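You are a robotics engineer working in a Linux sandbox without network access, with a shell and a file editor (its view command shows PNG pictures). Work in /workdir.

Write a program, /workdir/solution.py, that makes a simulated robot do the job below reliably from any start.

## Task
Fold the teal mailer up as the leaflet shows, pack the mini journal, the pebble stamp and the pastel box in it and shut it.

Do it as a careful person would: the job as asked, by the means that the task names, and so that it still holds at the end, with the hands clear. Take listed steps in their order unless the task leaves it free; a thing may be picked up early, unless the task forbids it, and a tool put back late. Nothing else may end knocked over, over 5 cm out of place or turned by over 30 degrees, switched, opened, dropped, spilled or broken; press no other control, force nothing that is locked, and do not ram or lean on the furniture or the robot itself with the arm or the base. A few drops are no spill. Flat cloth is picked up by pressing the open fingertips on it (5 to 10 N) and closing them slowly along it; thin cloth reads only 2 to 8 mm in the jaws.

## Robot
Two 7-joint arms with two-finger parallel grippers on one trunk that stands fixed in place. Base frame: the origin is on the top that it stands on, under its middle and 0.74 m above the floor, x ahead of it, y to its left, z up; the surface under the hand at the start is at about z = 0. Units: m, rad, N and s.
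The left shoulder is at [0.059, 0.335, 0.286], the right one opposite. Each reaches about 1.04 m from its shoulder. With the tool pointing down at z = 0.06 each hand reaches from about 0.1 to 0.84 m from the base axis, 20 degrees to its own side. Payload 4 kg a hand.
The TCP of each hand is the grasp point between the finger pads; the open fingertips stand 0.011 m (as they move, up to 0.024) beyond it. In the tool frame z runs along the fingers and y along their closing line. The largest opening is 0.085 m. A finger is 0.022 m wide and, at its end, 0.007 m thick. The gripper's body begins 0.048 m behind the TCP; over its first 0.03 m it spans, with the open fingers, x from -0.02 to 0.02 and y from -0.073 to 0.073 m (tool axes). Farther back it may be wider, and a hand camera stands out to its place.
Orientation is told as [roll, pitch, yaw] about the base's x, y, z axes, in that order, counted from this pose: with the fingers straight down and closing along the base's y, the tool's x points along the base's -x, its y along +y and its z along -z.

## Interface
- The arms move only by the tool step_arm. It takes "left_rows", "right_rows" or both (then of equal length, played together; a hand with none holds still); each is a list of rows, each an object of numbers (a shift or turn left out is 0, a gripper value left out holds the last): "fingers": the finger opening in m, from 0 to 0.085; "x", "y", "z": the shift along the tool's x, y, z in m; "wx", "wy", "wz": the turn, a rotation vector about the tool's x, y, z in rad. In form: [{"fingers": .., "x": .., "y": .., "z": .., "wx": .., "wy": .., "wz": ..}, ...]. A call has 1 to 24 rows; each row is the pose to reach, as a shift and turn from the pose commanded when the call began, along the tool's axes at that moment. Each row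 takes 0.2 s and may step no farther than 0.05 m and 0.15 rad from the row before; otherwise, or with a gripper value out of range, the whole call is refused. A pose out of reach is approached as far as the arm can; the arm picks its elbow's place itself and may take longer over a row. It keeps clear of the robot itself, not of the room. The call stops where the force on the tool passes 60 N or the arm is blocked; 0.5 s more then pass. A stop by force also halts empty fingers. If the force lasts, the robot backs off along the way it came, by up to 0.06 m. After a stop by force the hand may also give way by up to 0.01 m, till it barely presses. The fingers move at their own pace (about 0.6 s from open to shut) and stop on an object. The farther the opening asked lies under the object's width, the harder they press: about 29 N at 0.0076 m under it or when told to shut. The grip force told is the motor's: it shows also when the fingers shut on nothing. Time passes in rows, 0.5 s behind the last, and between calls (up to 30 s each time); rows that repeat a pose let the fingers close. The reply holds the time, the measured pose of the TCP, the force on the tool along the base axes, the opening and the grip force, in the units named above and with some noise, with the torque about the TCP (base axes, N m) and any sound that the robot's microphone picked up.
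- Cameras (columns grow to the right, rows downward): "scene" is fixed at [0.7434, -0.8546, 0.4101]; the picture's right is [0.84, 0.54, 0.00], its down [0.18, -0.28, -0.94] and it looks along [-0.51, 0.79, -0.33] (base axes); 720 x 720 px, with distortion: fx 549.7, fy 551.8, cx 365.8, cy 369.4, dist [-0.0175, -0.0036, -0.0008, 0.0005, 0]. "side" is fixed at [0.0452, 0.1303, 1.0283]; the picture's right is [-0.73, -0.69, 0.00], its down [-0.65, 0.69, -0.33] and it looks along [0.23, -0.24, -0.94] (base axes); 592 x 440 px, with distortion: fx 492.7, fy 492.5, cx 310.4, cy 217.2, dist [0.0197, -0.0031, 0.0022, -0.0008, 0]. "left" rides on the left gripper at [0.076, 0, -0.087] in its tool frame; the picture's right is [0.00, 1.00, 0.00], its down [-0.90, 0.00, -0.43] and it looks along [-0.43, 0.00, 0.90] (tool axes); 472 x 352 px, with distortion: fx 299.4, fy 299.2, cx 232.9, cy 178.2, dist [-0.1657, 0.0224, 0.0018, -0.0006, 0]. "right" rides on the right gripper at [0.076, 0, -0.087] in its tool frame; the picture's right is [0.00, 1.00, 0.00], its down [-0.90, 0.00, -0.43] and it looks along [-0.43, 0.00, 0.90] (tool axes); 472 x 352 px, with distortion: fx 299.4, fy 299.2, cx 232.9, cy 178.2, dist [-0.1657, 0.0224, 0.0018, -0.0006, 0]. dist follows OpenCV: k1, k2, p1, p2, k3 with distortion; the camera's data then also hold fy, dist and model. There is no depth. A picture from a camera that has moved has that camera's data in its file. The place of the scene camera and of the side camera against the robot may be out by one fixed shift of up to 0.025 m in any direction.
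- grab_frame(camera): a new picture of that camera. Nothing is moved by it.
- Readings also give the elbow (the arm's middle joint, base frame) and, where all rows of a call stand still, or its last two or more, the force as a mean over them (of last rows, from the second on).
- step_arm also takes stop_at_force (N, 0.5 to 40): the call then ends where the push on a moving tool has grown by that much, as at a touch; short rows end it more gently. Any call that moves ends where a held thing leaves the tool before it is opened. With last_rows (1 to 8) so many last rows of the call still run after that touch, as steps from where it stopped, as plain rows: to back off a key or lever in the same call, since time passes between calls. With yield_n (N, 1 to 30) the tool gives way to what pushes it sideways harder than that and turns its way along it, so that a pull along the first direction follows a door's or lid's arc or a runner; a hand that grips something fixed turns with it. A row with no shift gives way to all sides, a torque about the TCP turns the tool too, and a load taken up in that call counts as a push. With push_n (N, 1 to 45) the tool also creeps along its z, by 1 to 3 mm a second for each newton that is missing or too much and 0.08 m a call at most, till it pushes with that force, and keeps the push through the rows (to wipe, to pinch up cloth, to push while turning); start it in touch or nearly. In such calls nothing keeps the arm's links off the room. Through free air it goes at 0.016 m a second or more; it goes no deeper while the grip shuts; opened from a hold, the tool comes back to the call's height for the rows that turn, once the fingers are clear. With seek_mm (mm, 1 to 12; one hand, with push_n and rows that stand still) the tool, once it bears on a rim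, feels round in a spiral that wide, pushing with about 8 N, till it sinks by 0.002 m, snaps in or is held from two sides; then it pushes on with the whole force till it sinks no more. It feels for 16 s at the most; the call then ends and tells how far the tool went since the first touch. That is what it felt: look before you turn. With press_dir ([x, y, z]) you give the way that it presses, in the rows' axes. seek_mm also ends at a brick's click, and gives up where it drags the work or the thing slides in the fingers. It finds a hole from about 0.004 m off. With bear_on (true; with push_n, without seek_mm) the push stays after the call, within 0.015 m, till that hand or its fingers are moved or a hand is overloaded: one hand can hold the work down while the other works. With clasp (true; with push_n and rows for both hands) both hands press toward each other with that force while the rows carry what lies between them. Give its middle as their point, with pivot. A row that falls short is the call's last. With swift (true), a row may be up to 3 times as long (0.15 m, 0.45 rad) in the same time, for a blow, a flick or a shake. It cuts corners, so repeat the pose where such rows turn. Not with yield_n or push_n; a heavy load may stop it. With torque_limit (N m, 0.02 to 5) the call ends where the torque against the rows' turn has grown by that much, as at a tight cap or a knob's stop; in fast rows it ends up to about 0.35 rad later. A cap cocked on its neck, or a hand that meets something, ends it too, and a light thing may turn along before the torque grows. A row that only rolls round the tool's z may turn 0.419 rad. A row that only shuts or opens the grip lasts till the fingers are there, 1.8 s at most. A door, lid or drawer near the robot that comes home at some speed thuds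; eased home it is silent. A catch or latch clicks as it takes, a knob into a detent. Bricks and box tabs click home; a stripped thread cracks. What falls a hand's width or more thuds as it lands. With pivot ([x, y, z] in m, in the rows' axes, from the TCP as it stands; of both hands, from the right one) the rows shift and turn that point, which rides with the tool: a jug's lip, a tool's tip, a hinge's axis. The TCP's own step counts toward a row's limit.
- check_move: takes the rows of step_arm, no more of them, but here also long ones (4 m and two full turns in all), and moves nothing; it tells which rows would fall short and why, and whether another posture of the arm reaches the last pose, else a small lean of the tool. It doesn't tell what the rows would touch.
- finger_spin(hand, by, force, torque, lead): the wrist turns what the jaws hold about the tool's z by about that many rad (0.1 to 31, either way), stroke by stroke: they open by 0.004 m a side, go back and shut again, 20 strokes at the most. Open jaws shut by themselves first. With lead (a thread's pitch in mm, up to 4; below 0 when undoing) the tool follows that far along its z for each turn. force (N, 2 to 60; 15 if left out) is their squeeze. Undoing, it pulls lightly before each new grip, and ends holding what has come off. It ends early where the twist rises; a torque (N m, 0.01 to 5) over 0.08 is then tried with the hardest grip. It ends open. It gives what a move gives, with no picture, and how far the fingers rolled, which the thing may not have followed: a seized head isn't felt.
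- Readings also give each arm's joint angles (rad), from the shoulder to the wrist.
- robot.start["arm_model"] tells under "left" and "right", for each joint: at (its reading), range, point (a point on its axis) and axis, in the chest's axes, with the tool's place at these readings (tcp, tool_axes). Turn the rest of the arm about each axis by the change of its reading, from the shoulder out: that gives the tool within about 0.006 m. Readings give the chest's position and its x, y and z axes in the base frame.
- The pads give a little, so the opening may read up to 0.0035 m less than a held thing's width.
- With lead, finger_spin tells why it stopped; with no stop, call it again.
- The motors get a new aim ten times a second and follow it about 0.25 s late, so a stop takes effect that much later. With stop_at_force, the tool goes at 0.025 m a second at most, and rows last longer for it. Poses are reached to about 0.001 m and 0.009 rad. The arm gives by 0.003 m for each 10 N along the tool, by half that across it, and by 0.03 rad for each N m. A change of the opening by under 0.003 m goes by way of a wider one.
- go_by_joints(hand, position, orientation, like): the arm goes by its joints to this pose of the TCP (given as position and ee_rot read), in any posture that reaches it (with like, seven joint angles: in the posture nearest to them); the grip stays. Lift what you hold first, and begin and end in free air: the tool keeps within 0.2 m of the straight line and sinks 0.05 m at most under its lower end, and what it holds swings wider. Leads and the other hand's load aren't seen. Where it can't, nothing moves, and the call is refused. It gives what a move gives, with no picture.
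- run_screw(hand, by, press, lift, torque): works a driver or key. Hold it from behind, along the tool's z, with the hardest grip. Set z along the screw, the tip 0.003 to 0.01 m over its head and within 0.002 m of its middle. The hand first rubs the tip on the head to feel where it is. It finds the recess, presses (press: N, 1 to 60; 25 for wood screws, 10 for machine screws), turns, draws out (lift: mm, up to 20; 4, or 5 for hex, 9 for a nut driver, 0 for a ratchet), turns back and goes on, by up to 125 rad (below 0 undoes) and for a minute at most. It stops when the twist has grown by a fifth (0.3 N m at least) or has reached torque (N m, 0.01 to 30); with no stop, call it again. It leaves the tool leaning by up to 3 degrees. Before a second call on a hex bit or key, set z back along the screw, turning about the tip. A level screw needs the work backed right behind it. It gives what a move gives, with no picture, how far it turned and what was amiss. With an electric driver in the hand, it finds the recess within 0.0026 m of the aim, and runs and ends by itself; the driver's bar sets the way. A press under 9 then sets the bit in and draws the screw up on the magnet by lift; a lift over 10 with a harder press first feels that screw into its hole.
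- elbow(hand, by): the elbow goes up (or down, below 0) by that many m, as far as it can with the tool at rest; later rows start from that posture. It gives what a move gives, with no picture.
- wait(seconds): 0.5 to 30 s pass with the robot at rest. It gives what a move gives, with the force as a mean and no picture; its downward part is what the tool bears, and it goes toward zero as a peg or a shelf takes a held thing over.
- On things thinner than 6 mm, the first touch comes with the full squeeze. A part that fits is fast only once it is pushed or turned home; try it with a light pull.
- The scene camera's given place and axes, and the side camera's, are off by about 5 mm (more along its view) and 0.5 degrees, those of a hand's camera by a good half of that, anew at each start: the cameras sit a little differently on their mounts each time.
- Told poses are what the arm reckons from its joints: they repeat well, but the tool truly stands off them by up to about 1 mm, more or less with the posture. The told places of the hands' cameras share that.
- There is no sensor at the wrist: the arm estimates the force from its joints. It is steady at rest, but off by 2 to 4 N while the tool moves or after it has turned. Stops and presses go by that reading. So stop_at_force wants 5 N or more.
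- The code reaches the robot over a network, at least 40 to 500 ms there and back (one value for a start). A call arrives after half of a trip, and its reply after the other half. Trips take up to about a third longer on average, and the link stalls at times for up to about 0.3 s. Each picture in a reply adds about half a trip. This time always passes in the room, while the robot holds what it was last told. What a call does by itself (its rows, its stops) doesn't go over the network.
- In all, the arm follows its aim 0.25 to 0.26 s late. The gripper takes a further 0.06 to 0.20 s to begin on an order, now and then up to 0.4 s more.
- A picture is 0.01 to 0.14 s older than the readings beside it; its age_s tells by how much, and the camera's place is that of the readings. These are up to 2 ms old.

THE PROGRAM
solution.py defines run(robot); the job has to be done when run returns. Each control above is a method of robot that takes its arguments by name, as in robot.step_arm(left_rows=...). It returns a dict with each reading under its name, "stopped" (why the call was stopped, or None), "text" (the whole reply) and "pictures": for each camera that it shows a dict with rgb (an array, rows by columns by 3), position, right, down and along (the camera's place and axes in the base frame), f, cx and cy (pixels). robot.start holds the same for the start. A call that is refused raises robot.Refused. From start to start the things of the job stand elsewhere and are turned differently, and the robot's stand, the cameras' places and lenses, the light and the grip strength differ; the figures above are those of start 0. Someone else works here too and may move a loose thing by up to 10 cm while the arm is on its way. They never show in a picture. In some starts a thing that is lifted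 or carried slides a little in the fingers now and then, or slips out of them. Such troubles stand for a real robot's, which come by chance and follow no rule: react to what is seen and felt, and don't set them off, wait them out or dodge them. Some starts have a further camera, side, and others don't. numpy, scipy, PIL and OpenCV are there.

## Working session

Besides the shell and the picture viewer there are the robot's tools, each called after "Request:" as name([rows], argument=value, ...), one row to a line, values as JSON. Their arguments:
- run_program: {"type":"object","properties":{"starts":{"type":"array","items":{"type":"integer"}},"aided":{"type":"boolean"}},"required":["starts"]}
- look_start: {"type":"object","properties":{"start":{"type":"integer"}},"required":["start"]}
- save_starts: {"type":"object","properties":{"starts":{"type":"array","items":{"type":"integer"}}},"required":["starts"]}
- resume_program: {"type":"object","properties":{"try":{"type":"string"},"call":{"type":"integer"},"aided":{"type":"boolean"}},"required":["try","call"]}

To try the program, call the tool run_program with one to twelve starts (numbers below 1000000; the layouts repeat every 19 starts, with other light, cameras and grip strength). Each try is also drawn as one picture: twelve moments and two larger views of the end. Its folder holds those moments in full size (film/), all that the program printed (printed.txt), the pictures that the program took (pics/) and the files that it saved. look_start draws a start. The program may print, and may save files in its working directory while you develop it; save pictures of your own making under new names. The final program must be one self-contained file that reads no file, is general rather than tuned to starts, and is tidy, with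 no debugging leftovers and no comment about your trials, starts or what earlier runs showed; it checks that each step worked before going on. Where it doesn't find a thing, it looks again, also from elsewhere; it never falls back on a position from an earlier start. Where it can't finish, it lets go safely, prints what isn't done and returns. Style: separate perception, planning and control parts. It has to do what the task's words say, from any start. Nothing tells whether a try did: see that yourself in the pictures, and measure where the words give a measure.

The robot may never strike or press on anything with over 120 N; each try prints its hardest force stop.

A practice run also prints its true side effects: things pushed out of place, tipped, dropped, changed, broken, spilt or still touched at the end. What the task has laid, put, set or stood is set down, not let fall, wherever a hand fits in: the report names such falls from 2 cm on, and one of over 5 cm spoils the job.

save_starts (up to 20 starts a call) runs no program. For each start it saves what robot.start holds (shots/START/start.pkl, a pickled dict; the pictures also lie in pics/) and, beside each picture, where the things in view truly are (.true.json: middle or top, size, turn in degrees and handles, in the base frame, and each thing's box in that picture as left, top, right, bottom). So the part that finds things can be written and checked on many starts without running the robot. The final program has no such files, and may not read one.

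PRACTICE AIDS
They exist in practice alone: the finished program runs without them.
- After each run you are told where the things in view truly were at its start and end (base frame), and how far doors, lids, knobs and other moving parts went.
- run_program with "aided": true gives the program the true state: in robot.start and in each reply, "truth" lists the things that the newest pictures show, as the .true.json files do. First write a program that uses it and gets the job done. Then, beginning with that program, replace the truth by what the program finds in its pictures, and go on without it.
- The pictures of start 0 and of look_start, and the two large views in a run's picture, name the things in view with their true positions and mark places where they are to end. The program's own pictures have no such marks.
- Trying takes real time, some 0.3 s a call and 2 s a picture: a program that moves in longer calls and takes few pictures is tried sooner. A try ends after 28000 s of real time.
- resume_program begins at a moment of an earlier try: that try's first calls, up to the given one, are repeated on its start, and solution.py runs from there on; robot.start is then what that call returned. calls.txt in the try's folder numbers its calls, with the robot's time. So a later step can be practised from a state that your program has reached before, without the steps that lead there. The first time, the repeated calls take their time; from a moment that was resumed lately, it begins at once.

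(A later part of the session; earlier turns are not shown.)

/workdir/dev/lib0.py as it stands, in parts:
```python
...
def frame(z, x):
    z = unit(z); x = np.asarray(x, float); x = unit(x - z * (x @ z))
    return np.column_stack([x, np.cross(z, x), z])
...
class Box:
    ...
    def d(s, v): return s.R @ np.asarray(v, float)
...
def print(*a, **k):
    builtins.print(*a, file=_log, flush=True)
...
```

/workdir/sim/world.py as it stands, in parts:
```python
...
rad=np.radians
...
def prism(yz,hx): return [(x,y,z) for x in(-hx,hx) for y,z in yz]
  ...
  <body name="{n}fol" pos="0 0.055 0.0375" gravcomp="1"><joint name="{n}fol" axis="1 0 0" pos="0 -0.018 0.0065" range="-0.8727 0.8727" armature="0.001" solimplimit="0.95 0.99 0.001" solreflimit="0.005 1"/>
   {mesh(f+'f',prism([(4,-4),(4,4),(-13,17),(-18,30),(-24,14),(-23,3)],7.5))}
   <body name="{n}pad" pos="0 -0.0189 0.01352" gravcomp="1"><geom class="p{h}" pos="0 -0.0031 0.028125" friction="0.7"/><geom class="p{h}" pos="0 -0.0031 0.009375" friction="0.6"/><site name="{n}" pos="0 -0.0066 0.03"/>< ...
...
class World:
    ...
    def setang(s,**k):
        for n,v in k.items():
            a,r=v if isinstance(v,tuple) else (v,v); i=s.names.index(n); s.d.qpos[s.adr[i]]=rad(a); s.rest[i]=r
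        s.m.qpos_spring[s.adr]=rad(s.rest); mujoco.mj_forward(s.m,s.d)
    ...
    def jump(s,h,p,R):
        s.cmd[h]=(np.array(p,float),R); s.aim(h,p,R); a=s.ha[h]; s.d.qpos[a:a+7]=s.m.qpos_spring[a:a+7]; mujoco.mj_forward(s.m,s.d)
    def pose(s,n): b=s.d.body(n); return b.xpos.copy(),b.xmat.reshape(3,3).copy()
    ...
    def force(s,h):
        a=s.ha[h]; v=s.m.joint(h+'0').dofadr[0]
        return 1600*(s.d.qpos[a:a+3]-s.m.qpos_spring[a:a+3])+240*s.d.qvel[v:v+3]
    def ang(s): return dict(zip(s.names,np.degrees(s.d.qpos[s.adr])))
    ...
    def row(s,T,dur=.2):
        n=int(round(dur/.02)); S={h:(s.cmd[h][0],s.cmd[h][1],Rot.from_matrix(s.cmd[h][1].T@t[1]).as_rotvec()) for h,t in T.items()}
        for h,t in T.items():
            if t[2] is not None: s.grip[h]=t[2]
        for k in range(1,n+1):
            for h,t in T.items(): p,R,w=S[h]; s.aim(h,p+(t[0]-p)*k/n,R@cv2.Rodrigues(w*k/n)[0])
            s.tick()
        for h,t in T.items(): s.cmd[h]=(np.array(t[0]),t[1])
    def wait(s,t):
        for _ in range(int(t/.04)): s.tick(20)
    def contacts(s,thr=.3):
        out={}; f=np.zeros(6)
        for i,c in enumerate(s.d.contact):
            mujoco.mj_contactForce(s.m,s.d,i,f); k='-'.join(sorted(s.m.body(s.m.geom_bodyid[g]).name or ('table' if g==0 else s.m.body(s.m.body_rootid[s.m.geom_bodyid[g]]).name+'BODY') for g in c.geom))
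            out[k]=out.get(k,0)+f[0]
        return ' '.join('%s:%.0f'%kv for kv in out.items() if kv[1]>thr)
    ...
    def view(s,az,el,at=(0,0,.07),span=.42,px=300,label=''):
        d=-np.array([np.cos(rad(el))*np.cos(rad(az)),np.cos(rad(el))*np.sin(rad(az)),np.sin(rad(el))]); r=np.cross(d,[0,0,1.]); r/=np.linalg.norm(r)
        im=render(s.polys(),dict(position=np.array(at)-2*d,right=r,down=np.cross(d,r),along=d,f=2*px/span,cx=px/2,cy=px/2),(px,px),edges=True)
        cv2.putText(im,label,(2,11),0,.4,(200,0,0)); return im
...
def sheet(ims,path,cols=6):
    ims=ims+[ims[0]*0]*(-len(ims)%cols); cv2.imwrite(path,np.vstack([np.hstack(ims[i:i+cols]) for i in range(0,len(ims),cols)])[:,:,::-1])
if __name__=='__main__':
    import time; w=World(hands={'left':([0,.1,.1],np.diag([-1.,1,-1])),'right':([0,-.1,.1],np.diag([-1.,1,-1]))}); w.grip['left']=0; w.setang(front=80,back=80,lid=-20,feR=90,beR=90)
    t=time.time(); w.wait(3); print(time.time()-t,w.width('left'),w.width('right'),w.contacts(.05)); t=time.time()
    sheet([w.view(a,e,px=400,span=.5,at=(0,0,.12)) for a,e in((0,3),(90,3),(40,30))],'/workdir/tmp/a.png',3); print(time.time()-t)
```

View /workdir/tmp/g.png

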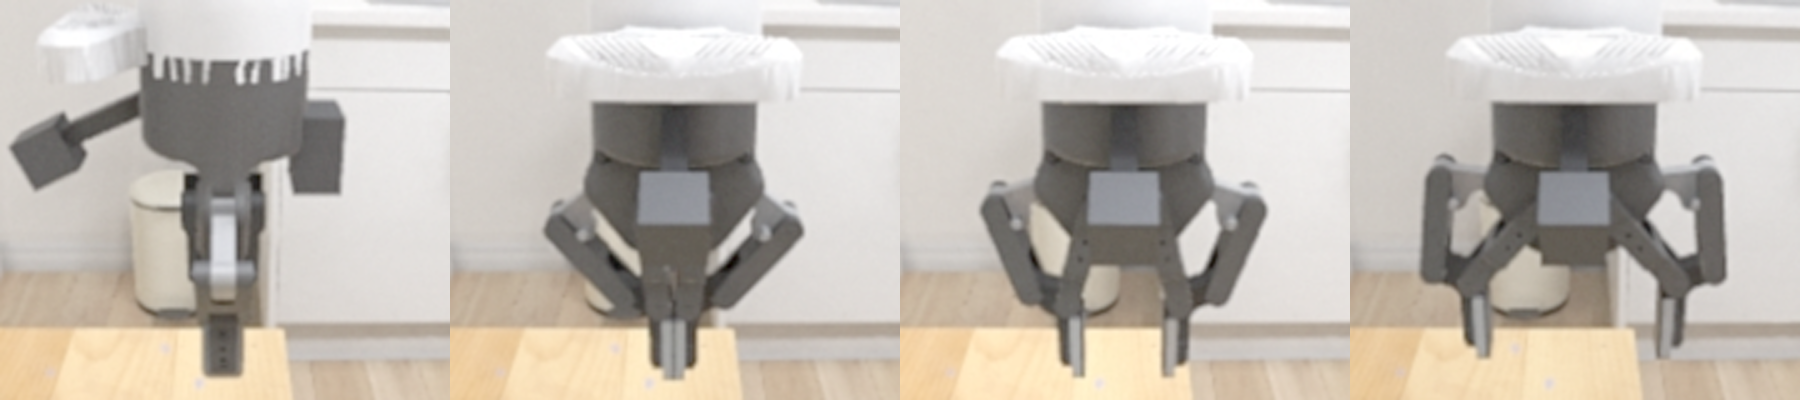

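```bash
cd /workdir/sim && python3 - <<'E'
s=open('world.py').read()
s=s.replace("prism([(4,-4),(4,4),(-13,17),(-18,30),(-24,14),(-23,3)],7.5)","prism([(4,-4),(4.5,4),(-12.5,42),(-15,45),(-18.5,45),(-24,14),(-23,3)],9)")
open('world.py','w').write(s)
E
cat > bench.py <<'E'
"""Floating-gripper bench: strokes in the mailer frame, mm."""
from world import *
np.set_printoptions(suppress=True,precision=1,linewidth=200)
X,Y,Z=np.eye(3)
def rot(ax,deg): return Rot.from_rotvec(np.asarray(ax,float)*rad(deg)).as_matrix()
def upright(cam): cam=np.asarray(cam,float); return np.column_stack([cam,np.cross(-Z,cam),-Z])
def lean(toward,deg): return rot(np.cross(Z,toward),deg)
def tiplen(w): return np.sqrt(57.5**2-(w/2-5.7)**2)-33.0
def key(p,R,w=0,at=(0,0),v=30,dwell=0,tag=None):
    return dict(p=(np.asarray(p,float)-R@[at[0],at[1],tiplen(w)])/1000,R=R,w=w/1000,v=v/1000,dwell=dwell,tag=tag)
def polar(r,a): return np.array([r*np.cos(rad(a)),r*np.sin(rad(a))])
class Bench:
    def __init__(s,cam=(90,5),err=(0,0,0),verbose=True,film=True,at=(0,0,.07),span=.4,**k): s.w=World(**k); s.ims=[]; s.cam=cam; s.err=np.array(err)/1000; s.verbose=verbose; s.film=film; s.at=at; s.span=span
    def angs(s): return ' '.join('%s=%.0f'%kv for kv in s.w.ang().items() if abs(kv[1])>2.5 and abs(kv[1]-90)>.3)
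    def note(s,tag,h='right'):
        o,R=s.w.pose('base')
        if s.verbose: print('%-6s'%tag,s.angs(),'| F',s.w.force(h).round(0),'box',(o*1000).round(0),round(np.degrees(np.arctan2(R[1,0],R[0,0]))),'|',' '.join(c for c in s.w.contacts(.8).split() if 'world' not in c and 'base-left' not in c).replace('right','r').replace('left','l'))
        if s.film: s.ims.append(s.w.view(*s.cam,at=s.at,span=s.span,px=260,label=str(tag)))
    def go(s,h,keys,jump=True):
        w=s.w
        if jump:
            w.jump(h,keys[0]['p']+[0,0,1],keys[0]['R']); w.grip[h]=keys[0]['w']; w.wait(.8); w.jump(h,keys[0]['p']+s.err,keys[0]['R'])
        for k in keys:
            p,R=w.cmd[h]; q=k['p']+s.err; dw=Rot.from_matrix(R.T@k['R']).as_rotvec(); n=int(max(1,np.ceil(np.linalg.norm(q-p)/k['v']),np.ceil(np.linalg.norm(dw)/.14))); w0=w.grip[h]
            for i in range(1,n+1): w.row({h:(p+(q-p)*i/n,R@Rot.from_rotvec(dw*i/n).as_matrix(),w0+(k['w']-w0)*i/n)})
            if k['dwell']: w.wait(k['dwell'])
            if k['tag'] is not None: s.note(k['tag'],h)
        w.wait(.5)
    def away(s,h): s.w.jump(h,[0,.5 if h=='left' else -.5,.5],upright(X))
    def save(s,cols=6): sheet(s.ims,'/workdir/tmp/a.png',cols)
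def hold(x,y,R,z=3,depth=19):
    at=(-11*np.sign(round(R[2,0],3)),-7*np.sign(round(R[2,1],3))); p=np.array([x,y,z],float)
    return [key(p-R[:,2]*90,R,0,at),key(p+Z*4,R,0,at),key(p-Z*depth,R,0,at,v=8)]
E
cat > t1.py <<'E'
from bench import *
def edge_tool(out,along,side,flip=1):
    a=np.cross(Z,out)
    def k(d,z,tilt=0,**kw):
        R=lean(out,tilt)@lean(a,side)@upright(out*flip)
        return key(out*d+a*along+Z*z,R,0,(-11*flip,-7*np.sign(round(R[2,1],3))),**kw)
    return k
def prise(k,hinge,L,top=55,d=9):
    ks=[k(hinge+L+7,40),k(hinge+L+7,4),k(hinge+L+6,-1.5,v=8),k(hinge+L-d,-3.2,v=8,tag='in')]
    for a in np.linspace(0,top,9)[1:]:
        x,z=polar(L-d,a)+polar(3,a-90); ks.append(k(hinge+x,1.5+z,tag='lift' if a==top else None))
    return ks
def press(k,hinge,r,a,z0=1.5,**kw):
    x,z=polar(r,a)+polar(1.5,a-90); return k(hinge+x,z0+z,**kw)
def front(along=45,side=0,top=146):
    k=edge_tool(X,along,side)
    return prise(k,56.5,63)+[press(k,56.5,52,a) for a in(68,85,100,115,128,138)]+[press(k,56.5,52,top,dwell=9,tag='over')]+[press(k,56.5,54,a) for a in(125,100,75,55)]+[k(100,90,tag='rel',dwell=.5)]
def back(along=-45,side=0,top=146,tl=18):
    k=edge_tool(-X,along,side)
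    ks=prise(k,229.5,56)+[k(246,40),k(232,42,tag='seat')]
    for a in(22,32,42,52,62,72): x,z=polar(186,a); ks.append(k(56.5+x,z,np.interp(a,[30,70],[0,tl]),tag=a if a%20==2 else None))
    ks+=[k(100,135,tl,tag='d1'),k(82,90,tl,tag='d2'),k(72,52,tl,tag='d3')]
    return ks+[press(k,56.5,52,a,tilt=tl,tag=a if a==115 else None) for a in(85,100,115,128,138)]+[press(k,56.5,52,top,tilt=tl,dwell=9,tag='over')]+[press(k,56.5,52,a,tilt=tl) for a in(125,100)]+[k(80,60,tl,tag='r1'),k(150,150,tl),k(190,230,tl,tag='rel',dwell=.5)]
if __name__=='__main__':
    b=Bench(at=(-.06,0,.12),span=.46,cam=(95,8))
    b.go('left',hold(-25,-55,lean(-Y,15)@upright(-Y))); b.go('right',front()); b.away('right')
    b.go('left',hold(28,-55,lean(X,12)@lean(-Y,15)@upright(X))); b.go('right',back(side=-10)); b.save()
E
time python3 t1.py
```

```text
in      | F [14.  0.  5.] box [-0.  0. -0.] 0 | front-rapad:5 front-rbpad:5
lift   front=46 | F [10.  1.  7.] box [-1.  0. -0.] 1 | front-rapad:6 front-rbpad:4
over   front=140 | F [4. 0. 5.] box [-2.  0. -0.] 1 | base-feR:2 base-feL:2 front-rapad:4 front-rbpad:2
rel    front=83 | F [ 0. -0.  0.] box [-2.  0. -0.] 1 | 
in     front=83 | F [-15.   1.   5.] box [-2.  0. -0.] 1 | rapad-tuck:5 rbpad-tuck:3
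lift   front=83 lid=9 tuck=10 | F [-4.  1.  1.] box [16. -6. -0.] -1 | rapad-tuck:3
seat   front=83 lid=10 tuck=13 | F [-3.  1.  1.] box [ 34. -11.   0.] -2 | rapad-tuck:3
22     front=83 lid=14 tuck=17 | F [-3.  1.  2.] box [ 37. -12.  -0.] -2 | rapad-tuck:4
42     front=83 back=5 lid=31 tuck=16 | F [-2. -1.  2.] box [ 37. -12.  -0.] -2 | rapad-tuck:2
62     front=83 back=11 lid=46 tuck=17 | F [-1. -1.  2.] box [ 37. -12.  -0.] -3 | rapad-tuck:1 rbpad-tuck:1
d1     front=83 back=23 lid=52 tuck=7 | F [-1. -0.  1.] box [ 39. -12.  -0.] -3 | raspr-tuck:2 rbpad-tuck:2
d2     front=83 back=22 lid=59 tuck=7 | F [-0.  0. -1.] box [ 39. -12.  -0.] -3 | 
d3     front=83 back=7 lid=82 tuck=-3 | F [-4.  0.  3.] box [ 41. -12.  -0.] -3 | lid-rapad:2 lid-rbpad:3 rBODY-tuck:5
115    front=83 back=9 lid=107 tuck=4 | F [-3. -0.  4.] box [ 48. -14.  -0.] -4 | back-wingR:1 back-wingL:1 lid-rapad:6
over   front=83 lid=110 | F [-5.  2.  4.] box [ 74. -31.  -0.] -18 | back-wingR:4 back-wingL:4 lid-rbpad:6
r1     front=83 back=10 lid=68 tuck=4 | F [-1.  0.  0.] box [ 75. -32.  -0.] -18 | 
rel    front=83 back=3 lid=63 tuck=3 | F [-0.  0.  0.] box [ 75. -32.  -0.] -18 | 
real	0m8.159s
user	0m8.259s
sys	0m0.059s
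```

View /workdir/tmp/a.png

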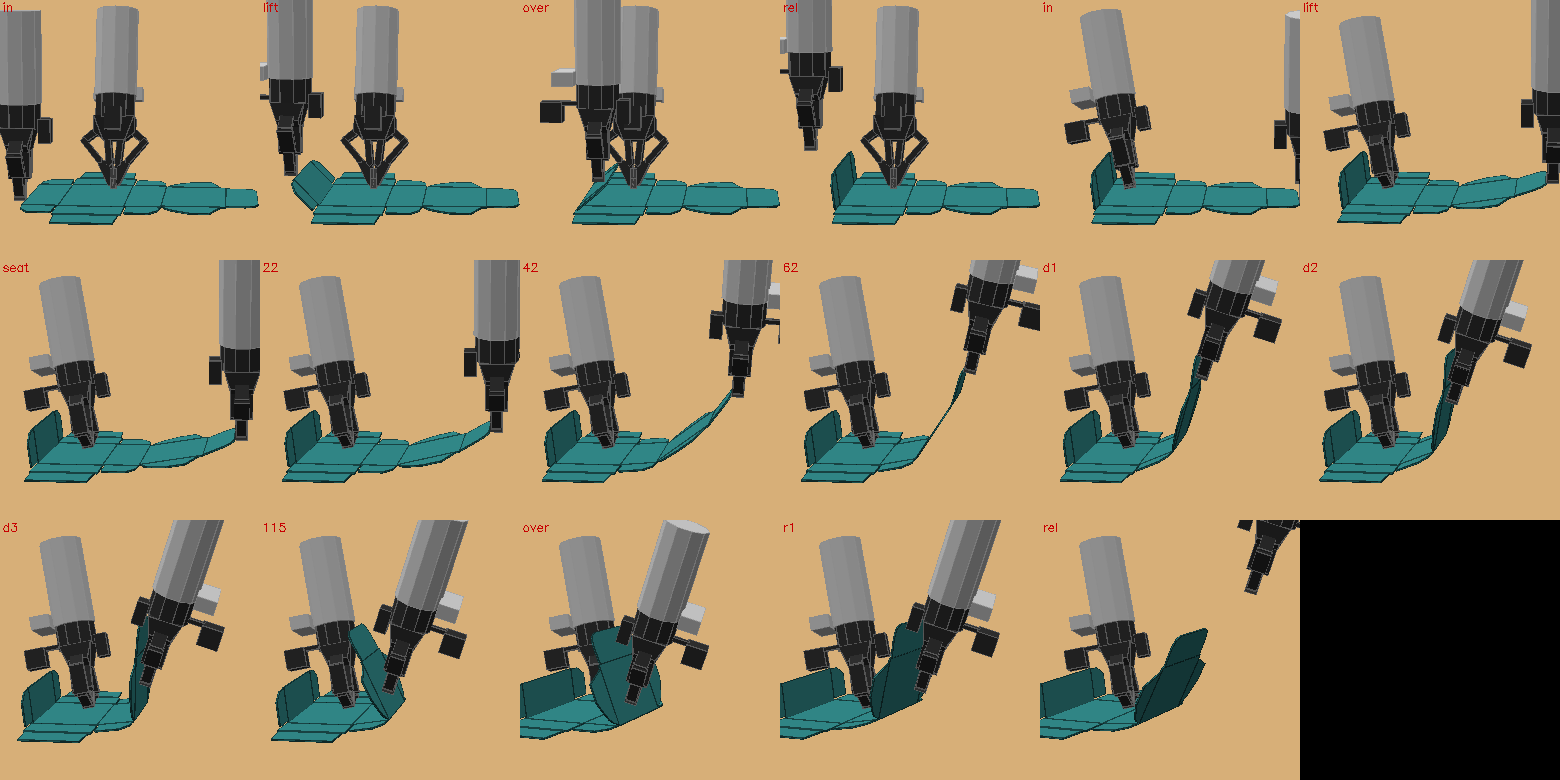

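```bash
cd /workdir/sim && cat > t0.py <<'E'
from t1 import *
b=Bench(film=False)
b.go('left',hold(28,-55,lean(X,12)@lean(-Y,15)@upright(X)))
def sh():
    print(b.w.force('left'),b.w.contacts(),b.w.pose('base')[0]*1000,np.degrees(Rot.from_matrix(b.w.pose('base')[1]).as_rotvec()))
    for c in b.w.d.contact:
        n=[b.w.m.body(b.w.m.geom_bodyid[g]).name for g in c.geom]
        if 'pad' in n[0]+n[1]: print('   ',n,c.pos*1000,c.dist*1000,c.frame[:3])
sh()
b.go('right',back(side=-10)[:8]); sh()
E
python3 t0.py
```

```text
[ 0.2 -3.2 27.1] base-world:10 front-world:3 feL-world:1 back-world:3 beL-world:1 owR-world:2 owL-world:6 base-leftapad:7 base-leftbpad:20 [-0.   0.1 -0. ] [0. 0. 0.]
    ['leftapad', 'base'] [ 28.6 -52.6   2.9] -0.14767752043298113 [-0.  0. -1.]
    ['leftbpad', 'base'] [ 28.6 -52.4   2.8] -0.33573308765664817 [-0.  0. -1.]
in      | F [-12.   1.   5.] box [ 0.  0. -0.] 0 | rapad-tuck:4 rbpad-tuck:4
[1.6 0.2 4.2] base-world:2 front-world:1 back-world:1 beL-world:0 owR-world:0 owL-world:1 base-leftafol:2 base-leftapad:0 base-leftbpad:2 rightapad-tuck:3 rightbpad-tuck:1 [ 8.1 -3.6 -0. ] [ 0.   0.  -0.9]
    ['leftapad', 'base'] [ 32.5 -54.5   3. ] -0.008113050323234745 [-0.  0. -1.]
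    ['leftbpad', 'base'] [ 32.5 -49.9   3. ] -0.03802534076820149 [-0.  0. -1.]
    ['rightapad', 'tuck'] [-275.4   44.2   20.9] -0.17575677049240523 [ 1.  -0.  -0.2]
    ['rightbpad', 'tuck'] [-275.3   40.4   21.8] -0.07018774074282771 [ 1.  -0.  -0.2]
```

```bash
cd /workdir/sim && sed -i 's/hold(28,-55,lean(X,12)@lean(-Y,15)@upright(X))/hold(28,-65,lean(X,12)@upright(X))/; s/back(side=-10)/back(along=-50,side=-15)/' t1.py && time python3 t1.py
```

```text
in      | F [14.  0.  5.] box [-0.  0. -0.] 0 | front-rapad:5 front-rbpad:5
lift   front=46 | F [10.  1.  7.] box [-1.  0. -0.] 1 | front-rapad:6 front-rbpad:4
over   front=140 | F [4. 0. 5.] box [-2.  0. -0.] 1 | base-feR:2 base-feL:2 front-rapad:4 front-rbpad:2
rel    front=83 | F [ 0. -0.  0.] box [-2.  0. -0.] 1 | 
in     front=83 | F [-16.   1.   4.] box [-2.  0. -0.] 1 | rapad-tuck:8 rbpad-tuck:7
lift   front=83 back=17 lid=9 tuck=-60 | F [-2.  1.  0.] box [-0.  0. -0.] 0 | rapad-tuck:1 rbpad-tuck:1
seat   front=83 back=40 lid=-17 tuck=-71 | F [-6.  1.  1.] box [-0.  0. -0.] 0 | rapad-tuck:3 rbpad-tuck:3
22     front=83 back=53 lid=-28 tuck=-69 | F [-5.  1.  2.] box [-0.  0. -0.] 0 | rapad-tuck:3 rbpad-tuck:2
42     front=83 back=71 lid=-24 tuck=-70 | F [-4.  1.  3.] box [-0.  0. -0.] 0 | rapad-tuck:3 rbpad-tuck:2
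62     front=83 back=56 lid=26 tuck=-57 | F [-0.  0.  1.] box [-0.  0. -0.] 0 | 
d1     front=83 back=42 lid=63 tuck=-65 | F [-1.  1.  4.] box [-0.  0. -0.] 0 | raspr-tuck:5
d2     front=83 back=3 lid=116 tuck=-66 | F [-1.  2.  6.] box [-0.  0. -0.] 0 | back-wingR:14 back-wingL:14 raspr-tuck:7
d3     front=83 lid=134 tuck=-97 | F [-4.  2. 22.] box [-0.  0. -0.] 0 | back-wingR:196 back-wingL:196 raspr-tuck:23
115    front=83 back=11 lid=143 tuck=-104 | F [ 2.  4. 26.] box [-0.  0. -0.] 0 | back-wingR:259 back-wingL:259 raspr-tuck:24 beR-wingR:2 beL-wingL:2
over   front=83 back=32 lid=144 tuck=-69 wingR=-58 wingL=-65 | F [-2. -2. 13.] box [ 0.  0. -0.] 0 | back-wingR:165 back-wingL:113 lid-rapad:8 lid-rbpad:3 lBODY-tuck:1 lbspr-tuck:2 racpl-wingR:4
r1     front=83 back=26 lid=138 tuck=-66 wingR=-62 wingL=-62 | F [-1.  0.  0.] box [ 0.  0. -0.] 0 | back-wingR:60 back-wingL:59 lBODY-tuck:6
rel    front=83 back=28 lid=137 tuck=-66 wingR=-61 wingL=-62 | F [-0.  0.  0.] box [ 0.  0. -0.] 0 | back-wingR:55 back-wingL:54 lBODY-tuck:6
real	0m5.192s
user	0m5.349s
sys	0m0.044s
```

View /workdir/tmp/a.png

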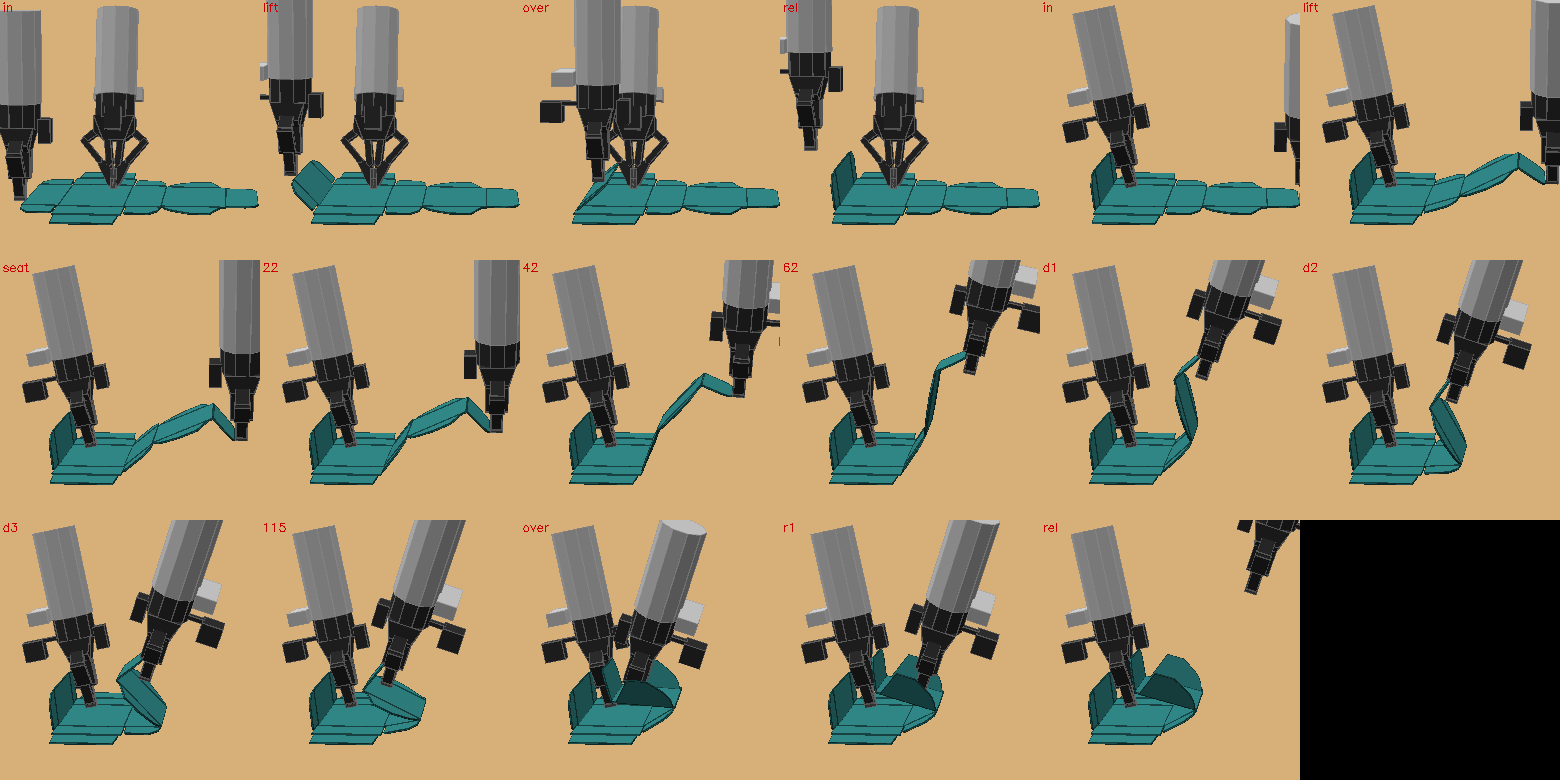

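```bash
cd /workdir/sim && cat > t2.py <<'E'
from t1 import *
def prise_tuck(along=0,side=0):
    k=edge_tool(-X,along,side)
    return prise(k,229.5,56)+[press(k,229.5,45,a) for a in(68,85,100)]+[press(k,229.5,45,108,dwell=1,tag='over'),k(240,52),k(285,55),k(285,80,tag='rel')]
def pull(y=0,cam=1,side=0,top=108):
    def k(x,z,tilt=0,w=0,**kw): return key([x,y,z],lean(X,tilt)@lean(Y,side)@upright(Y*cam),w,**kw)
    ks=[k(-243,75,w=80),k(-243,33,w=80),k(-231,30,w=25,v=5),k(-229.5,30,w=0,dwell=.6,tag='grip')]
    for a in np.linspace(0,top,10)[1:]:
        x,z=polar(np.interp(a,[0,40],[173,176]),a); t=np.interp(a,[70,110],[0,15]); u=polar(28.5,90+t)
        ks.append(k(-56.5-x-u[0],1.5+z+u[1],t,tag=int(a) if int(a)%36==0 else None))
    ks[-1]['dwell']=3
    for a in(90,75): x,z=polar(174,a); ks.append(k(-56.5-x,30+z))
    return ks+[k(-56.5-x,30+z,w=80,dwell=.5),k(-150,195,w=80),k(-160,240,w=80,tag='rel',dwell=.5)]
def over(along=-50,side=0,top=146,tl=20):
    k=edge_tool(-X,along,side)
    return [k(190,60,tl),k(150,36,tl,tag='a'),k(100,36,tl,tag='b'),k(80,45,tl)]+[press(k,56.5,52,a,tilt=tl,tag=a if a==115 else None) for a in(85,100,115,128,138)]+[press(k,56.5,52,top,tilt=tl,dwell=9,tag='over')]+[press(k,56.5,52,a,tilt=tl) for a in(125,100)]+[k(80,50,tl),k(150,60,tl,tag='rel',dwell=.5)]
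if __name__=='__main__':
    b=Bench(at=(-.1,0,.14),span=.48,cam=(95,8)); b.w.setang(front=83)
    b.go('left',hold(-140,-55,lean(X,15)@upright(X))); b.go('right',prise_tuck(-40)); b.away('right')
    b.go('left',hold(28,-65,lean(X,12)@upright(X))); b.go('right',pull(30)); b.go('right',over(side=-10)); b.save()
E
time python3 t2.py
```

```text
in     front=83 | F [-14.   0.   5.] box [ 0. -0.  0.] 0 | lapad-lid:15 lbpad-lid:15 rapad-tuck:5 rbpad-tuck:5
lift   front=83 tuck=45 | F [-9.  1.  6.] box [ 2. -2.  0.] -1 | lapad-lid:15 lbpad-lid:15 rapad-tuck:4 rbpad-tuck:5
over   front=83 tuck=101 | F [-4. -0.  2.] box [ 2. -2.  0.] -1 | lapad-lid:15 lbpad-lid:15 rapad-tuck:1 rbpad-tuck:3
rel    front=83 tuck=51 | F [-0. -0.  1.] box [ 2. -2.  0.] -1 | lapad-lid:15 lbpad-lid:15
grip   front=83 tuck=89 | F [ 2. -1.  1.] box [ 2. -2. -0.] -1 | rapad-tuck:28 rbpad-tuck:27
36     front=83 back=26 lid=9 tuck=54 | F [ 4. -2. -2.] box [ 1. -2. -0.] -1 | rapad-tuck:26 rbpad-tuck:23
72     front=83 back=59 lid=12 tuck=19 | F [ 1. -3. -4.] box [ 1. -2. -0.] -1 | rapad-tuck:25 rbpad-tuck:24
108    front=83 back=94 lid=20 tuck=-9 | F [-3. -2. -3.] box [ 2. -2. -0.] -1 | rapad-tuck:27 rbpad-tuck:29
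rel    front=83 back=46 lid=5 | F [-0.  0.  0.] box [ 2. -2. -0.] -1 | 
a      front=83 back=29 lid=22 tuck=25 | F [-2.  1.  4.] box [ 2. -2. -0.] -1 | rBODY-tuck:5
b      front=83 back=3 lid=83 tuck=-16 | F [-14.   1.   5.] box [ 2. -2. -0.] -1 | lid-rapad:15 lid-rbpad:5 rBODY-tuck:3
115    front=83 back=26 lid=63 tuck=-21 | F [-41.  10.  22.] box [30. -7. -0.] -7 | lid-rapad:1 lid-rbpad:8 rBODY-tuck:25
over   front=83 lid=87 tuck=-16 | F [-30.   7.  14.] box [ 80. -16.  -0.] -9 | lid-rapad:29 lid-rbpad:14 rBODY-tuck:77
rel    front=83 back=9 lid=42 tuck=-5 | F [-0. -0.  0.] box [ 73. -10.  -0.] -4 | 
real	0m6.396s
user	0m6.491s
sys	0m0.068s
```

View /workdir/tmp/a.png

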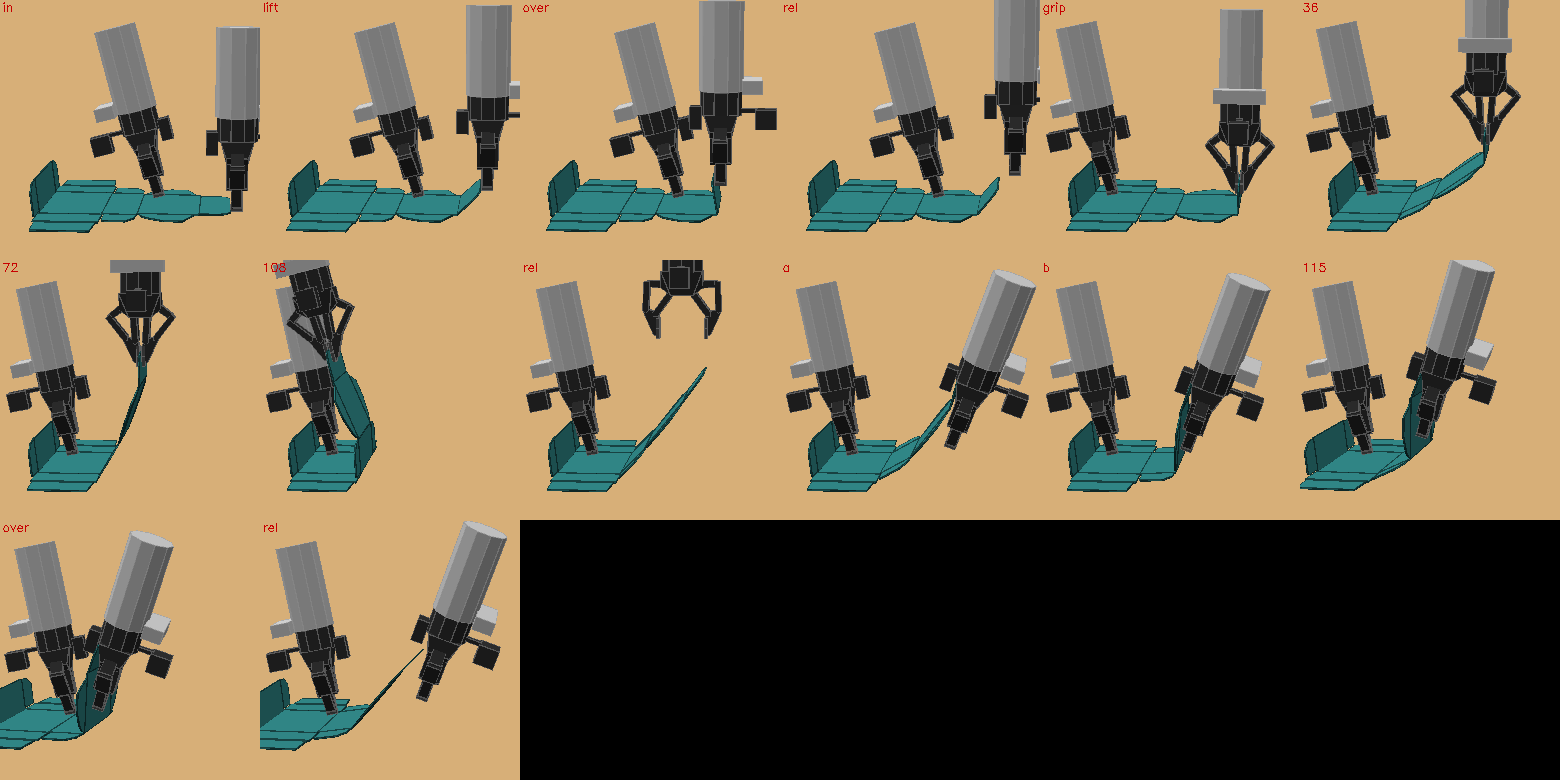

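```bash
cd /workdir/sim && cat > t3.py <<'E'
from t2 import *
def pull(y=0,cam=1,side=0,top=100,knee=-48,over=141):
    def k(x,z,tilt=0,w=0,**kw): return key([x,y,z],lean(X,tilt)@lean(Y,side)@upright(Y*cam),w,**kw)
    def c(back,lid,give=0,**kw):
        x,z=polar(63,back)+polar(110+give,back+lid); return k(-56.5-x,30+z,**kw)
    ks=[k(-243,75,w=80),k(-243,33,w=80),k(-231,30,w=25,v=5),k(-229.5,30,w=0,dwell=.6,tag='grip')]
    ks+=[c(a,0,min(4,a/10)) for a in np.linspace(0,top,9)[1:-1]]+[c(top,0,4,dwell=2,tag='up')]
    ks+=[c(a,0,0) for a in(80,60,45)]+[c(30,0,0,tag='low'),c(40,-20,tag='k1'),c(55,knee,-1,tag='k2')]
    ks+=[c(a,knee,-a/22,tag=a if a==100 else None) for a in(70,85,100,115,128)]+[c(over,knee,-6,dwell=9,tag='over')]
    ks+=[c(a,knee,(80-a)/10) for a in(120,100)]+[c(82,knee+15),c(82,knee+15,w=80,dwell=.5)]
    return ks+[k(-145,240,w=80,tag='rel',dwell=.5)]
def ear(sx,sy,top=152,out=25,cam=1,fwd=0):
    R=lean(X,fwd)@lean(Y*sy,out)@upright(X*cam); z=16
    def k(x,y,z=z,**kw): return key([x*sx,y*sy,z],R,0,**kw)
    def c(a,r=36,**kw):
        n=np.array([np.cos(rad(a)),np.sin(rad(a))]); t=np.array([-n[1],n[0]]); p=np.array([58,95])+t*r+n*(1.5+11*abs(n[0])+8*abs(n[1])); return k(*p,**kw)
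    return [k(88,160,90),k(88,135)]+[c(a,tag=a if a in(60,120) else None) for a in(0,30,60,90,120,138)]+[c(top,dwell=8,tag='over'),c(120),k(0,90),k(0,125),k(0,160,90,tag='rel')]
def prise_side(sy,top=100):
    k=edge_tool(Y*sy,0,0)
    return prise(k,164.7,63.8)+[press(k,164.7,52,a) for a in(68,85)]+[press(k,164.7,52,top,dwell=1,tag='over'),k(178,58),k(225,58),k(225,85,tag='rel')]
def roll(sy,cam=1,side=0):
    def k(y,z,tilt,w,f=1,**kw):
        R=lean(Y*sy,tilt)@lean(X,side)@upright(X*cam); o=np.sign(R[1,1]*sy)
        return key([0,y*sy,z],R,w,(0,f*o*w/2),**kw)
    return [k(245,90,35,0),k(235,25,35,0),k(205,40,35,0,tag='a'),k(175,65,35,0,tag='b'),k(145,82,35,10,-1,tag='c'),k(115,90,35,40,-1,tag='d'),k(85,90,35,50,-1,tag='e'),k(101,55,35,50,tag='f'),
            k(100,50,15,45,tag='g'),k(100,40,0,38,tag='h'),k(100,25,0,26,tag='i'),k(100,15,0,20,tag='j'),k(96,15,0,0,dwell=1,tag='shut'),k(110,15,0,30),k(110,90,0,30,tag='rel')]
if __name__=='__main__':
    b=Bench(at=(-.1,0,.14),span=.48,cam=(95,8)); b.w.setang(front=83,tuck=51)
    b.go('left',hold(28,-65,lean(X,12)@upright(X))); b.go('right',pull(30)); b.away('right')
    b.cam=(60,50); b.at=(0,.1,.05); b.span=.33
    b.go('left',hold(5,-40,lean(-Y,15)@upright(-Y))); b.go('right',ear(1,1)); b.go('right',ear(-1,1)); b.away('right')
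    b.cam=(5,12); b.at=(0,.13,.09)
    b.go('left',hold(0,140,lean(-Y,22)@upright(-Y))); b.go('right',prise_side(1)); b.away('right')
    b.go('left',hold(5,-40,lean(-Y,15)@upright(-Y))); b.go('right',roll(1)); b.save(7); print(b.w.sounds)
E
time python3 t3.py
```

```text
grip   front=83 tuck=89 | F [-1. -0.  1.] box [-0. -0. -0.] 0 | rapad-tuck:28 rbpad-tuck:29
up     front=83 back=89 lid=16 tuck=-14 | F [-2.  0. -5.] box [ 1.  0. -0.] 0 | rapad-tuck:22 rbpad-tuck:24
low    front=83 back=27 lid=12 tuck=51 | F [-2.  1.  1.] box [ 1.  0. -0.] 0 | rapad-tuck:29 rbpad-tuck:29
k1     front=83 back=21 lid=13 tuck=55 | F [-2.  1.  1.] box [ 1.  0. -0.] 0 | rapad-tuck:30 rbpad-tuck:31
k2     front=83 back=7 lid=30 tuck=53 | F [-5.  1.  3.] box [ 1.  0. -0.] 0 | rapad-tuck:31 rbpad-tuck:36
100    front=83 back=28 lid=55 tuck=8 | F [-1.  0.  3.] box [ 1.  0. -0.] 0 | rapad-tuck:29 rbpad-tuck:31
over   front=83 back=70 lid=59 tuck=-38 | F [-6.  0.  2.] box [ 1.  0. -0.] 0 | lBODY-tuck:3 rapad-tuck:21 rbpad-tuck:25
rel    front=83 back=34 lid=29 tuck=-3 | F [-0.  0.  0.] box [ 1.  0. -0.] 0 | 
60     back=34 lid=29 tuck=-3 feR=39 | F [ 0. -0. -0.] box [ 1.  0. -0.] 0 | feR-rapad:1
120    front=92 back=34 lid=29 tuck=-3 feR=97 | F [ 1.  3. -1.] box [ 1.  0. -0.] 0 | feR-rafol:4
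over   front=79 back=34 lid=29 tuck=-3 feR=141 | F [-2.  2.  0.] box [ 2. -0. -0.] -1 | feR-rapad:2
rel    front=83 back=34 lid=29 tuck=-3 feR=83 | F [-0.  1.  2.] box [ 2. -0. -0.] -1 | 
60     front=83 back=33 lid=29 tuck=-3 feR=83 | F [ 1. -0. -0.] box [ 2. -0. -0.] -1 | 
120    front=83 back=34 lid=29 tuck=-3 feR=83 | F [ 0. -1. -0.] box [ 2. -0. -0.] -1 | 
over   front=83 back=34 lid=29 tuck=-3 feR=83 | F [ 0.  0. -0.] box [ 2. -0. -0.] -1 | 
rel    front=83 back=34 lid=29 tuck=-3 feR=83 | F [0. 1. 2.] box [ 2. -0. -0.] -1 | 
in     front=83 back=34 lid=29 tuck=-3 feR=83 | F [ 0. 14.  5.] box [ 1.  0. -0.] -1 | lapad-owR:15 lbpad-owR:15 iwR-rapad:5 iwR-rbpad:6
lift   front=83 back=34 lid=29 tuck=-3 feR=83 topR=27 iwR=26 | F [-0.  1.  1.] box [ 1. -1. -0.] -1 | lapad-owR:14 lbpad-owR:13 iwR-rbpad:2
over   front=83 back=34 lid=29 tuck=-3 feR=83 topR=45 iwR=36 | F [-1. 24.  5.] box [-1. -5. -0.] -2 | lapad-owR:20 lbpad-owR:21 iwR-rbpad:2 lBODY-rBODY:26
rel    front=83 back=34 lid=29 tuck=-3 feR=83 topR=18 iwR=13 | F [0. 1. 1.] box [-1. -4. -0.] -1 | lapad-owR:14 lbpad-owR:13
a      front=83 back=34 lid=29 tuck=-3 feR=83 topR=18 iwR=13 | F [-0. -1.  0.] box [-1. -4. -0.] -1 | 
b      front=83 back=34 lid=29 tuck=-3 feR=83 topR=30 iwR=31 | F [-0.  2.  5.] box [-1. -4. -0.] -1 | iwR-rbpad:5
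c      front=83 back=34 lid=29 tuck=-3 feR=83 topR=42 iwR=37 | F [-1. -0.  2.] box [-1. -4. -0.] -1 | iwR-rbpad:2
d      front=83 back=34 lid=29 tuck=-3 feR=83 topR=42 iwR=48 | F [-0.  0.  6.] box [-1. -4. -0.] -1 | iwR-rbpad:6
e      front=83 back=34 lid=29 tuck=-3 feR=83 topR=50 iwR=52 | F [-1. -0.  1.] box [-1. -4. -0.] -1 | iwR-rbpad:2
f      front=83 back=34 lid=29 tuck=-3 feR=83 owR=6 topR=62 iwR=60 | F [-1. -0.  1.] box [-1. -4. -0.] -1 | iwR-rbpad:2
g      front=83 back=34 lid=29 tuck=-3 feR=83 owR=10 topR=72 iwR=68 | F [-1.  1.  1.] box [-1. -4. -0.] -1 | iwR-rbpad:2
h      front=83 back=34 lid=29 tuck=-3 feR=83 owR=6 topR=75 iwR=72 | F [-1.  1.  3.] box [-1. -4. -0.] -1 | feR-rbpad:2 iwR-rbpad:2
i      front=84 back=34 lid=29 tuck=-3 feR=88 topR=35 iwR=33 | F [ 0.  0. -1.] box [-1. -4. -0.] -1 | 
j      front=83 back=34 lid=29 tuck=-3 feR=85 topR=35 iwR=33 | F [ 0.  0. -1.] box [-1. -4. -0.] -1 | 
shut   front=87 back=34 lid=29 tuck=-3 feR=86 topR=35 iwR=33 | F [-2. -2.  1.] box [-1. -4. -0.] -1 | feR-rapad:30 feR-rbpad:28
rel    front=83 back=34 lid=29 tuck=-3 feR=83 topR=35 iwR=33 | F [ 0. -0.  2.] box [-1. -4. -0.] -1 | 
[]
real	0m6.921s
user	0m7.051s
sys	0m0.048s
```

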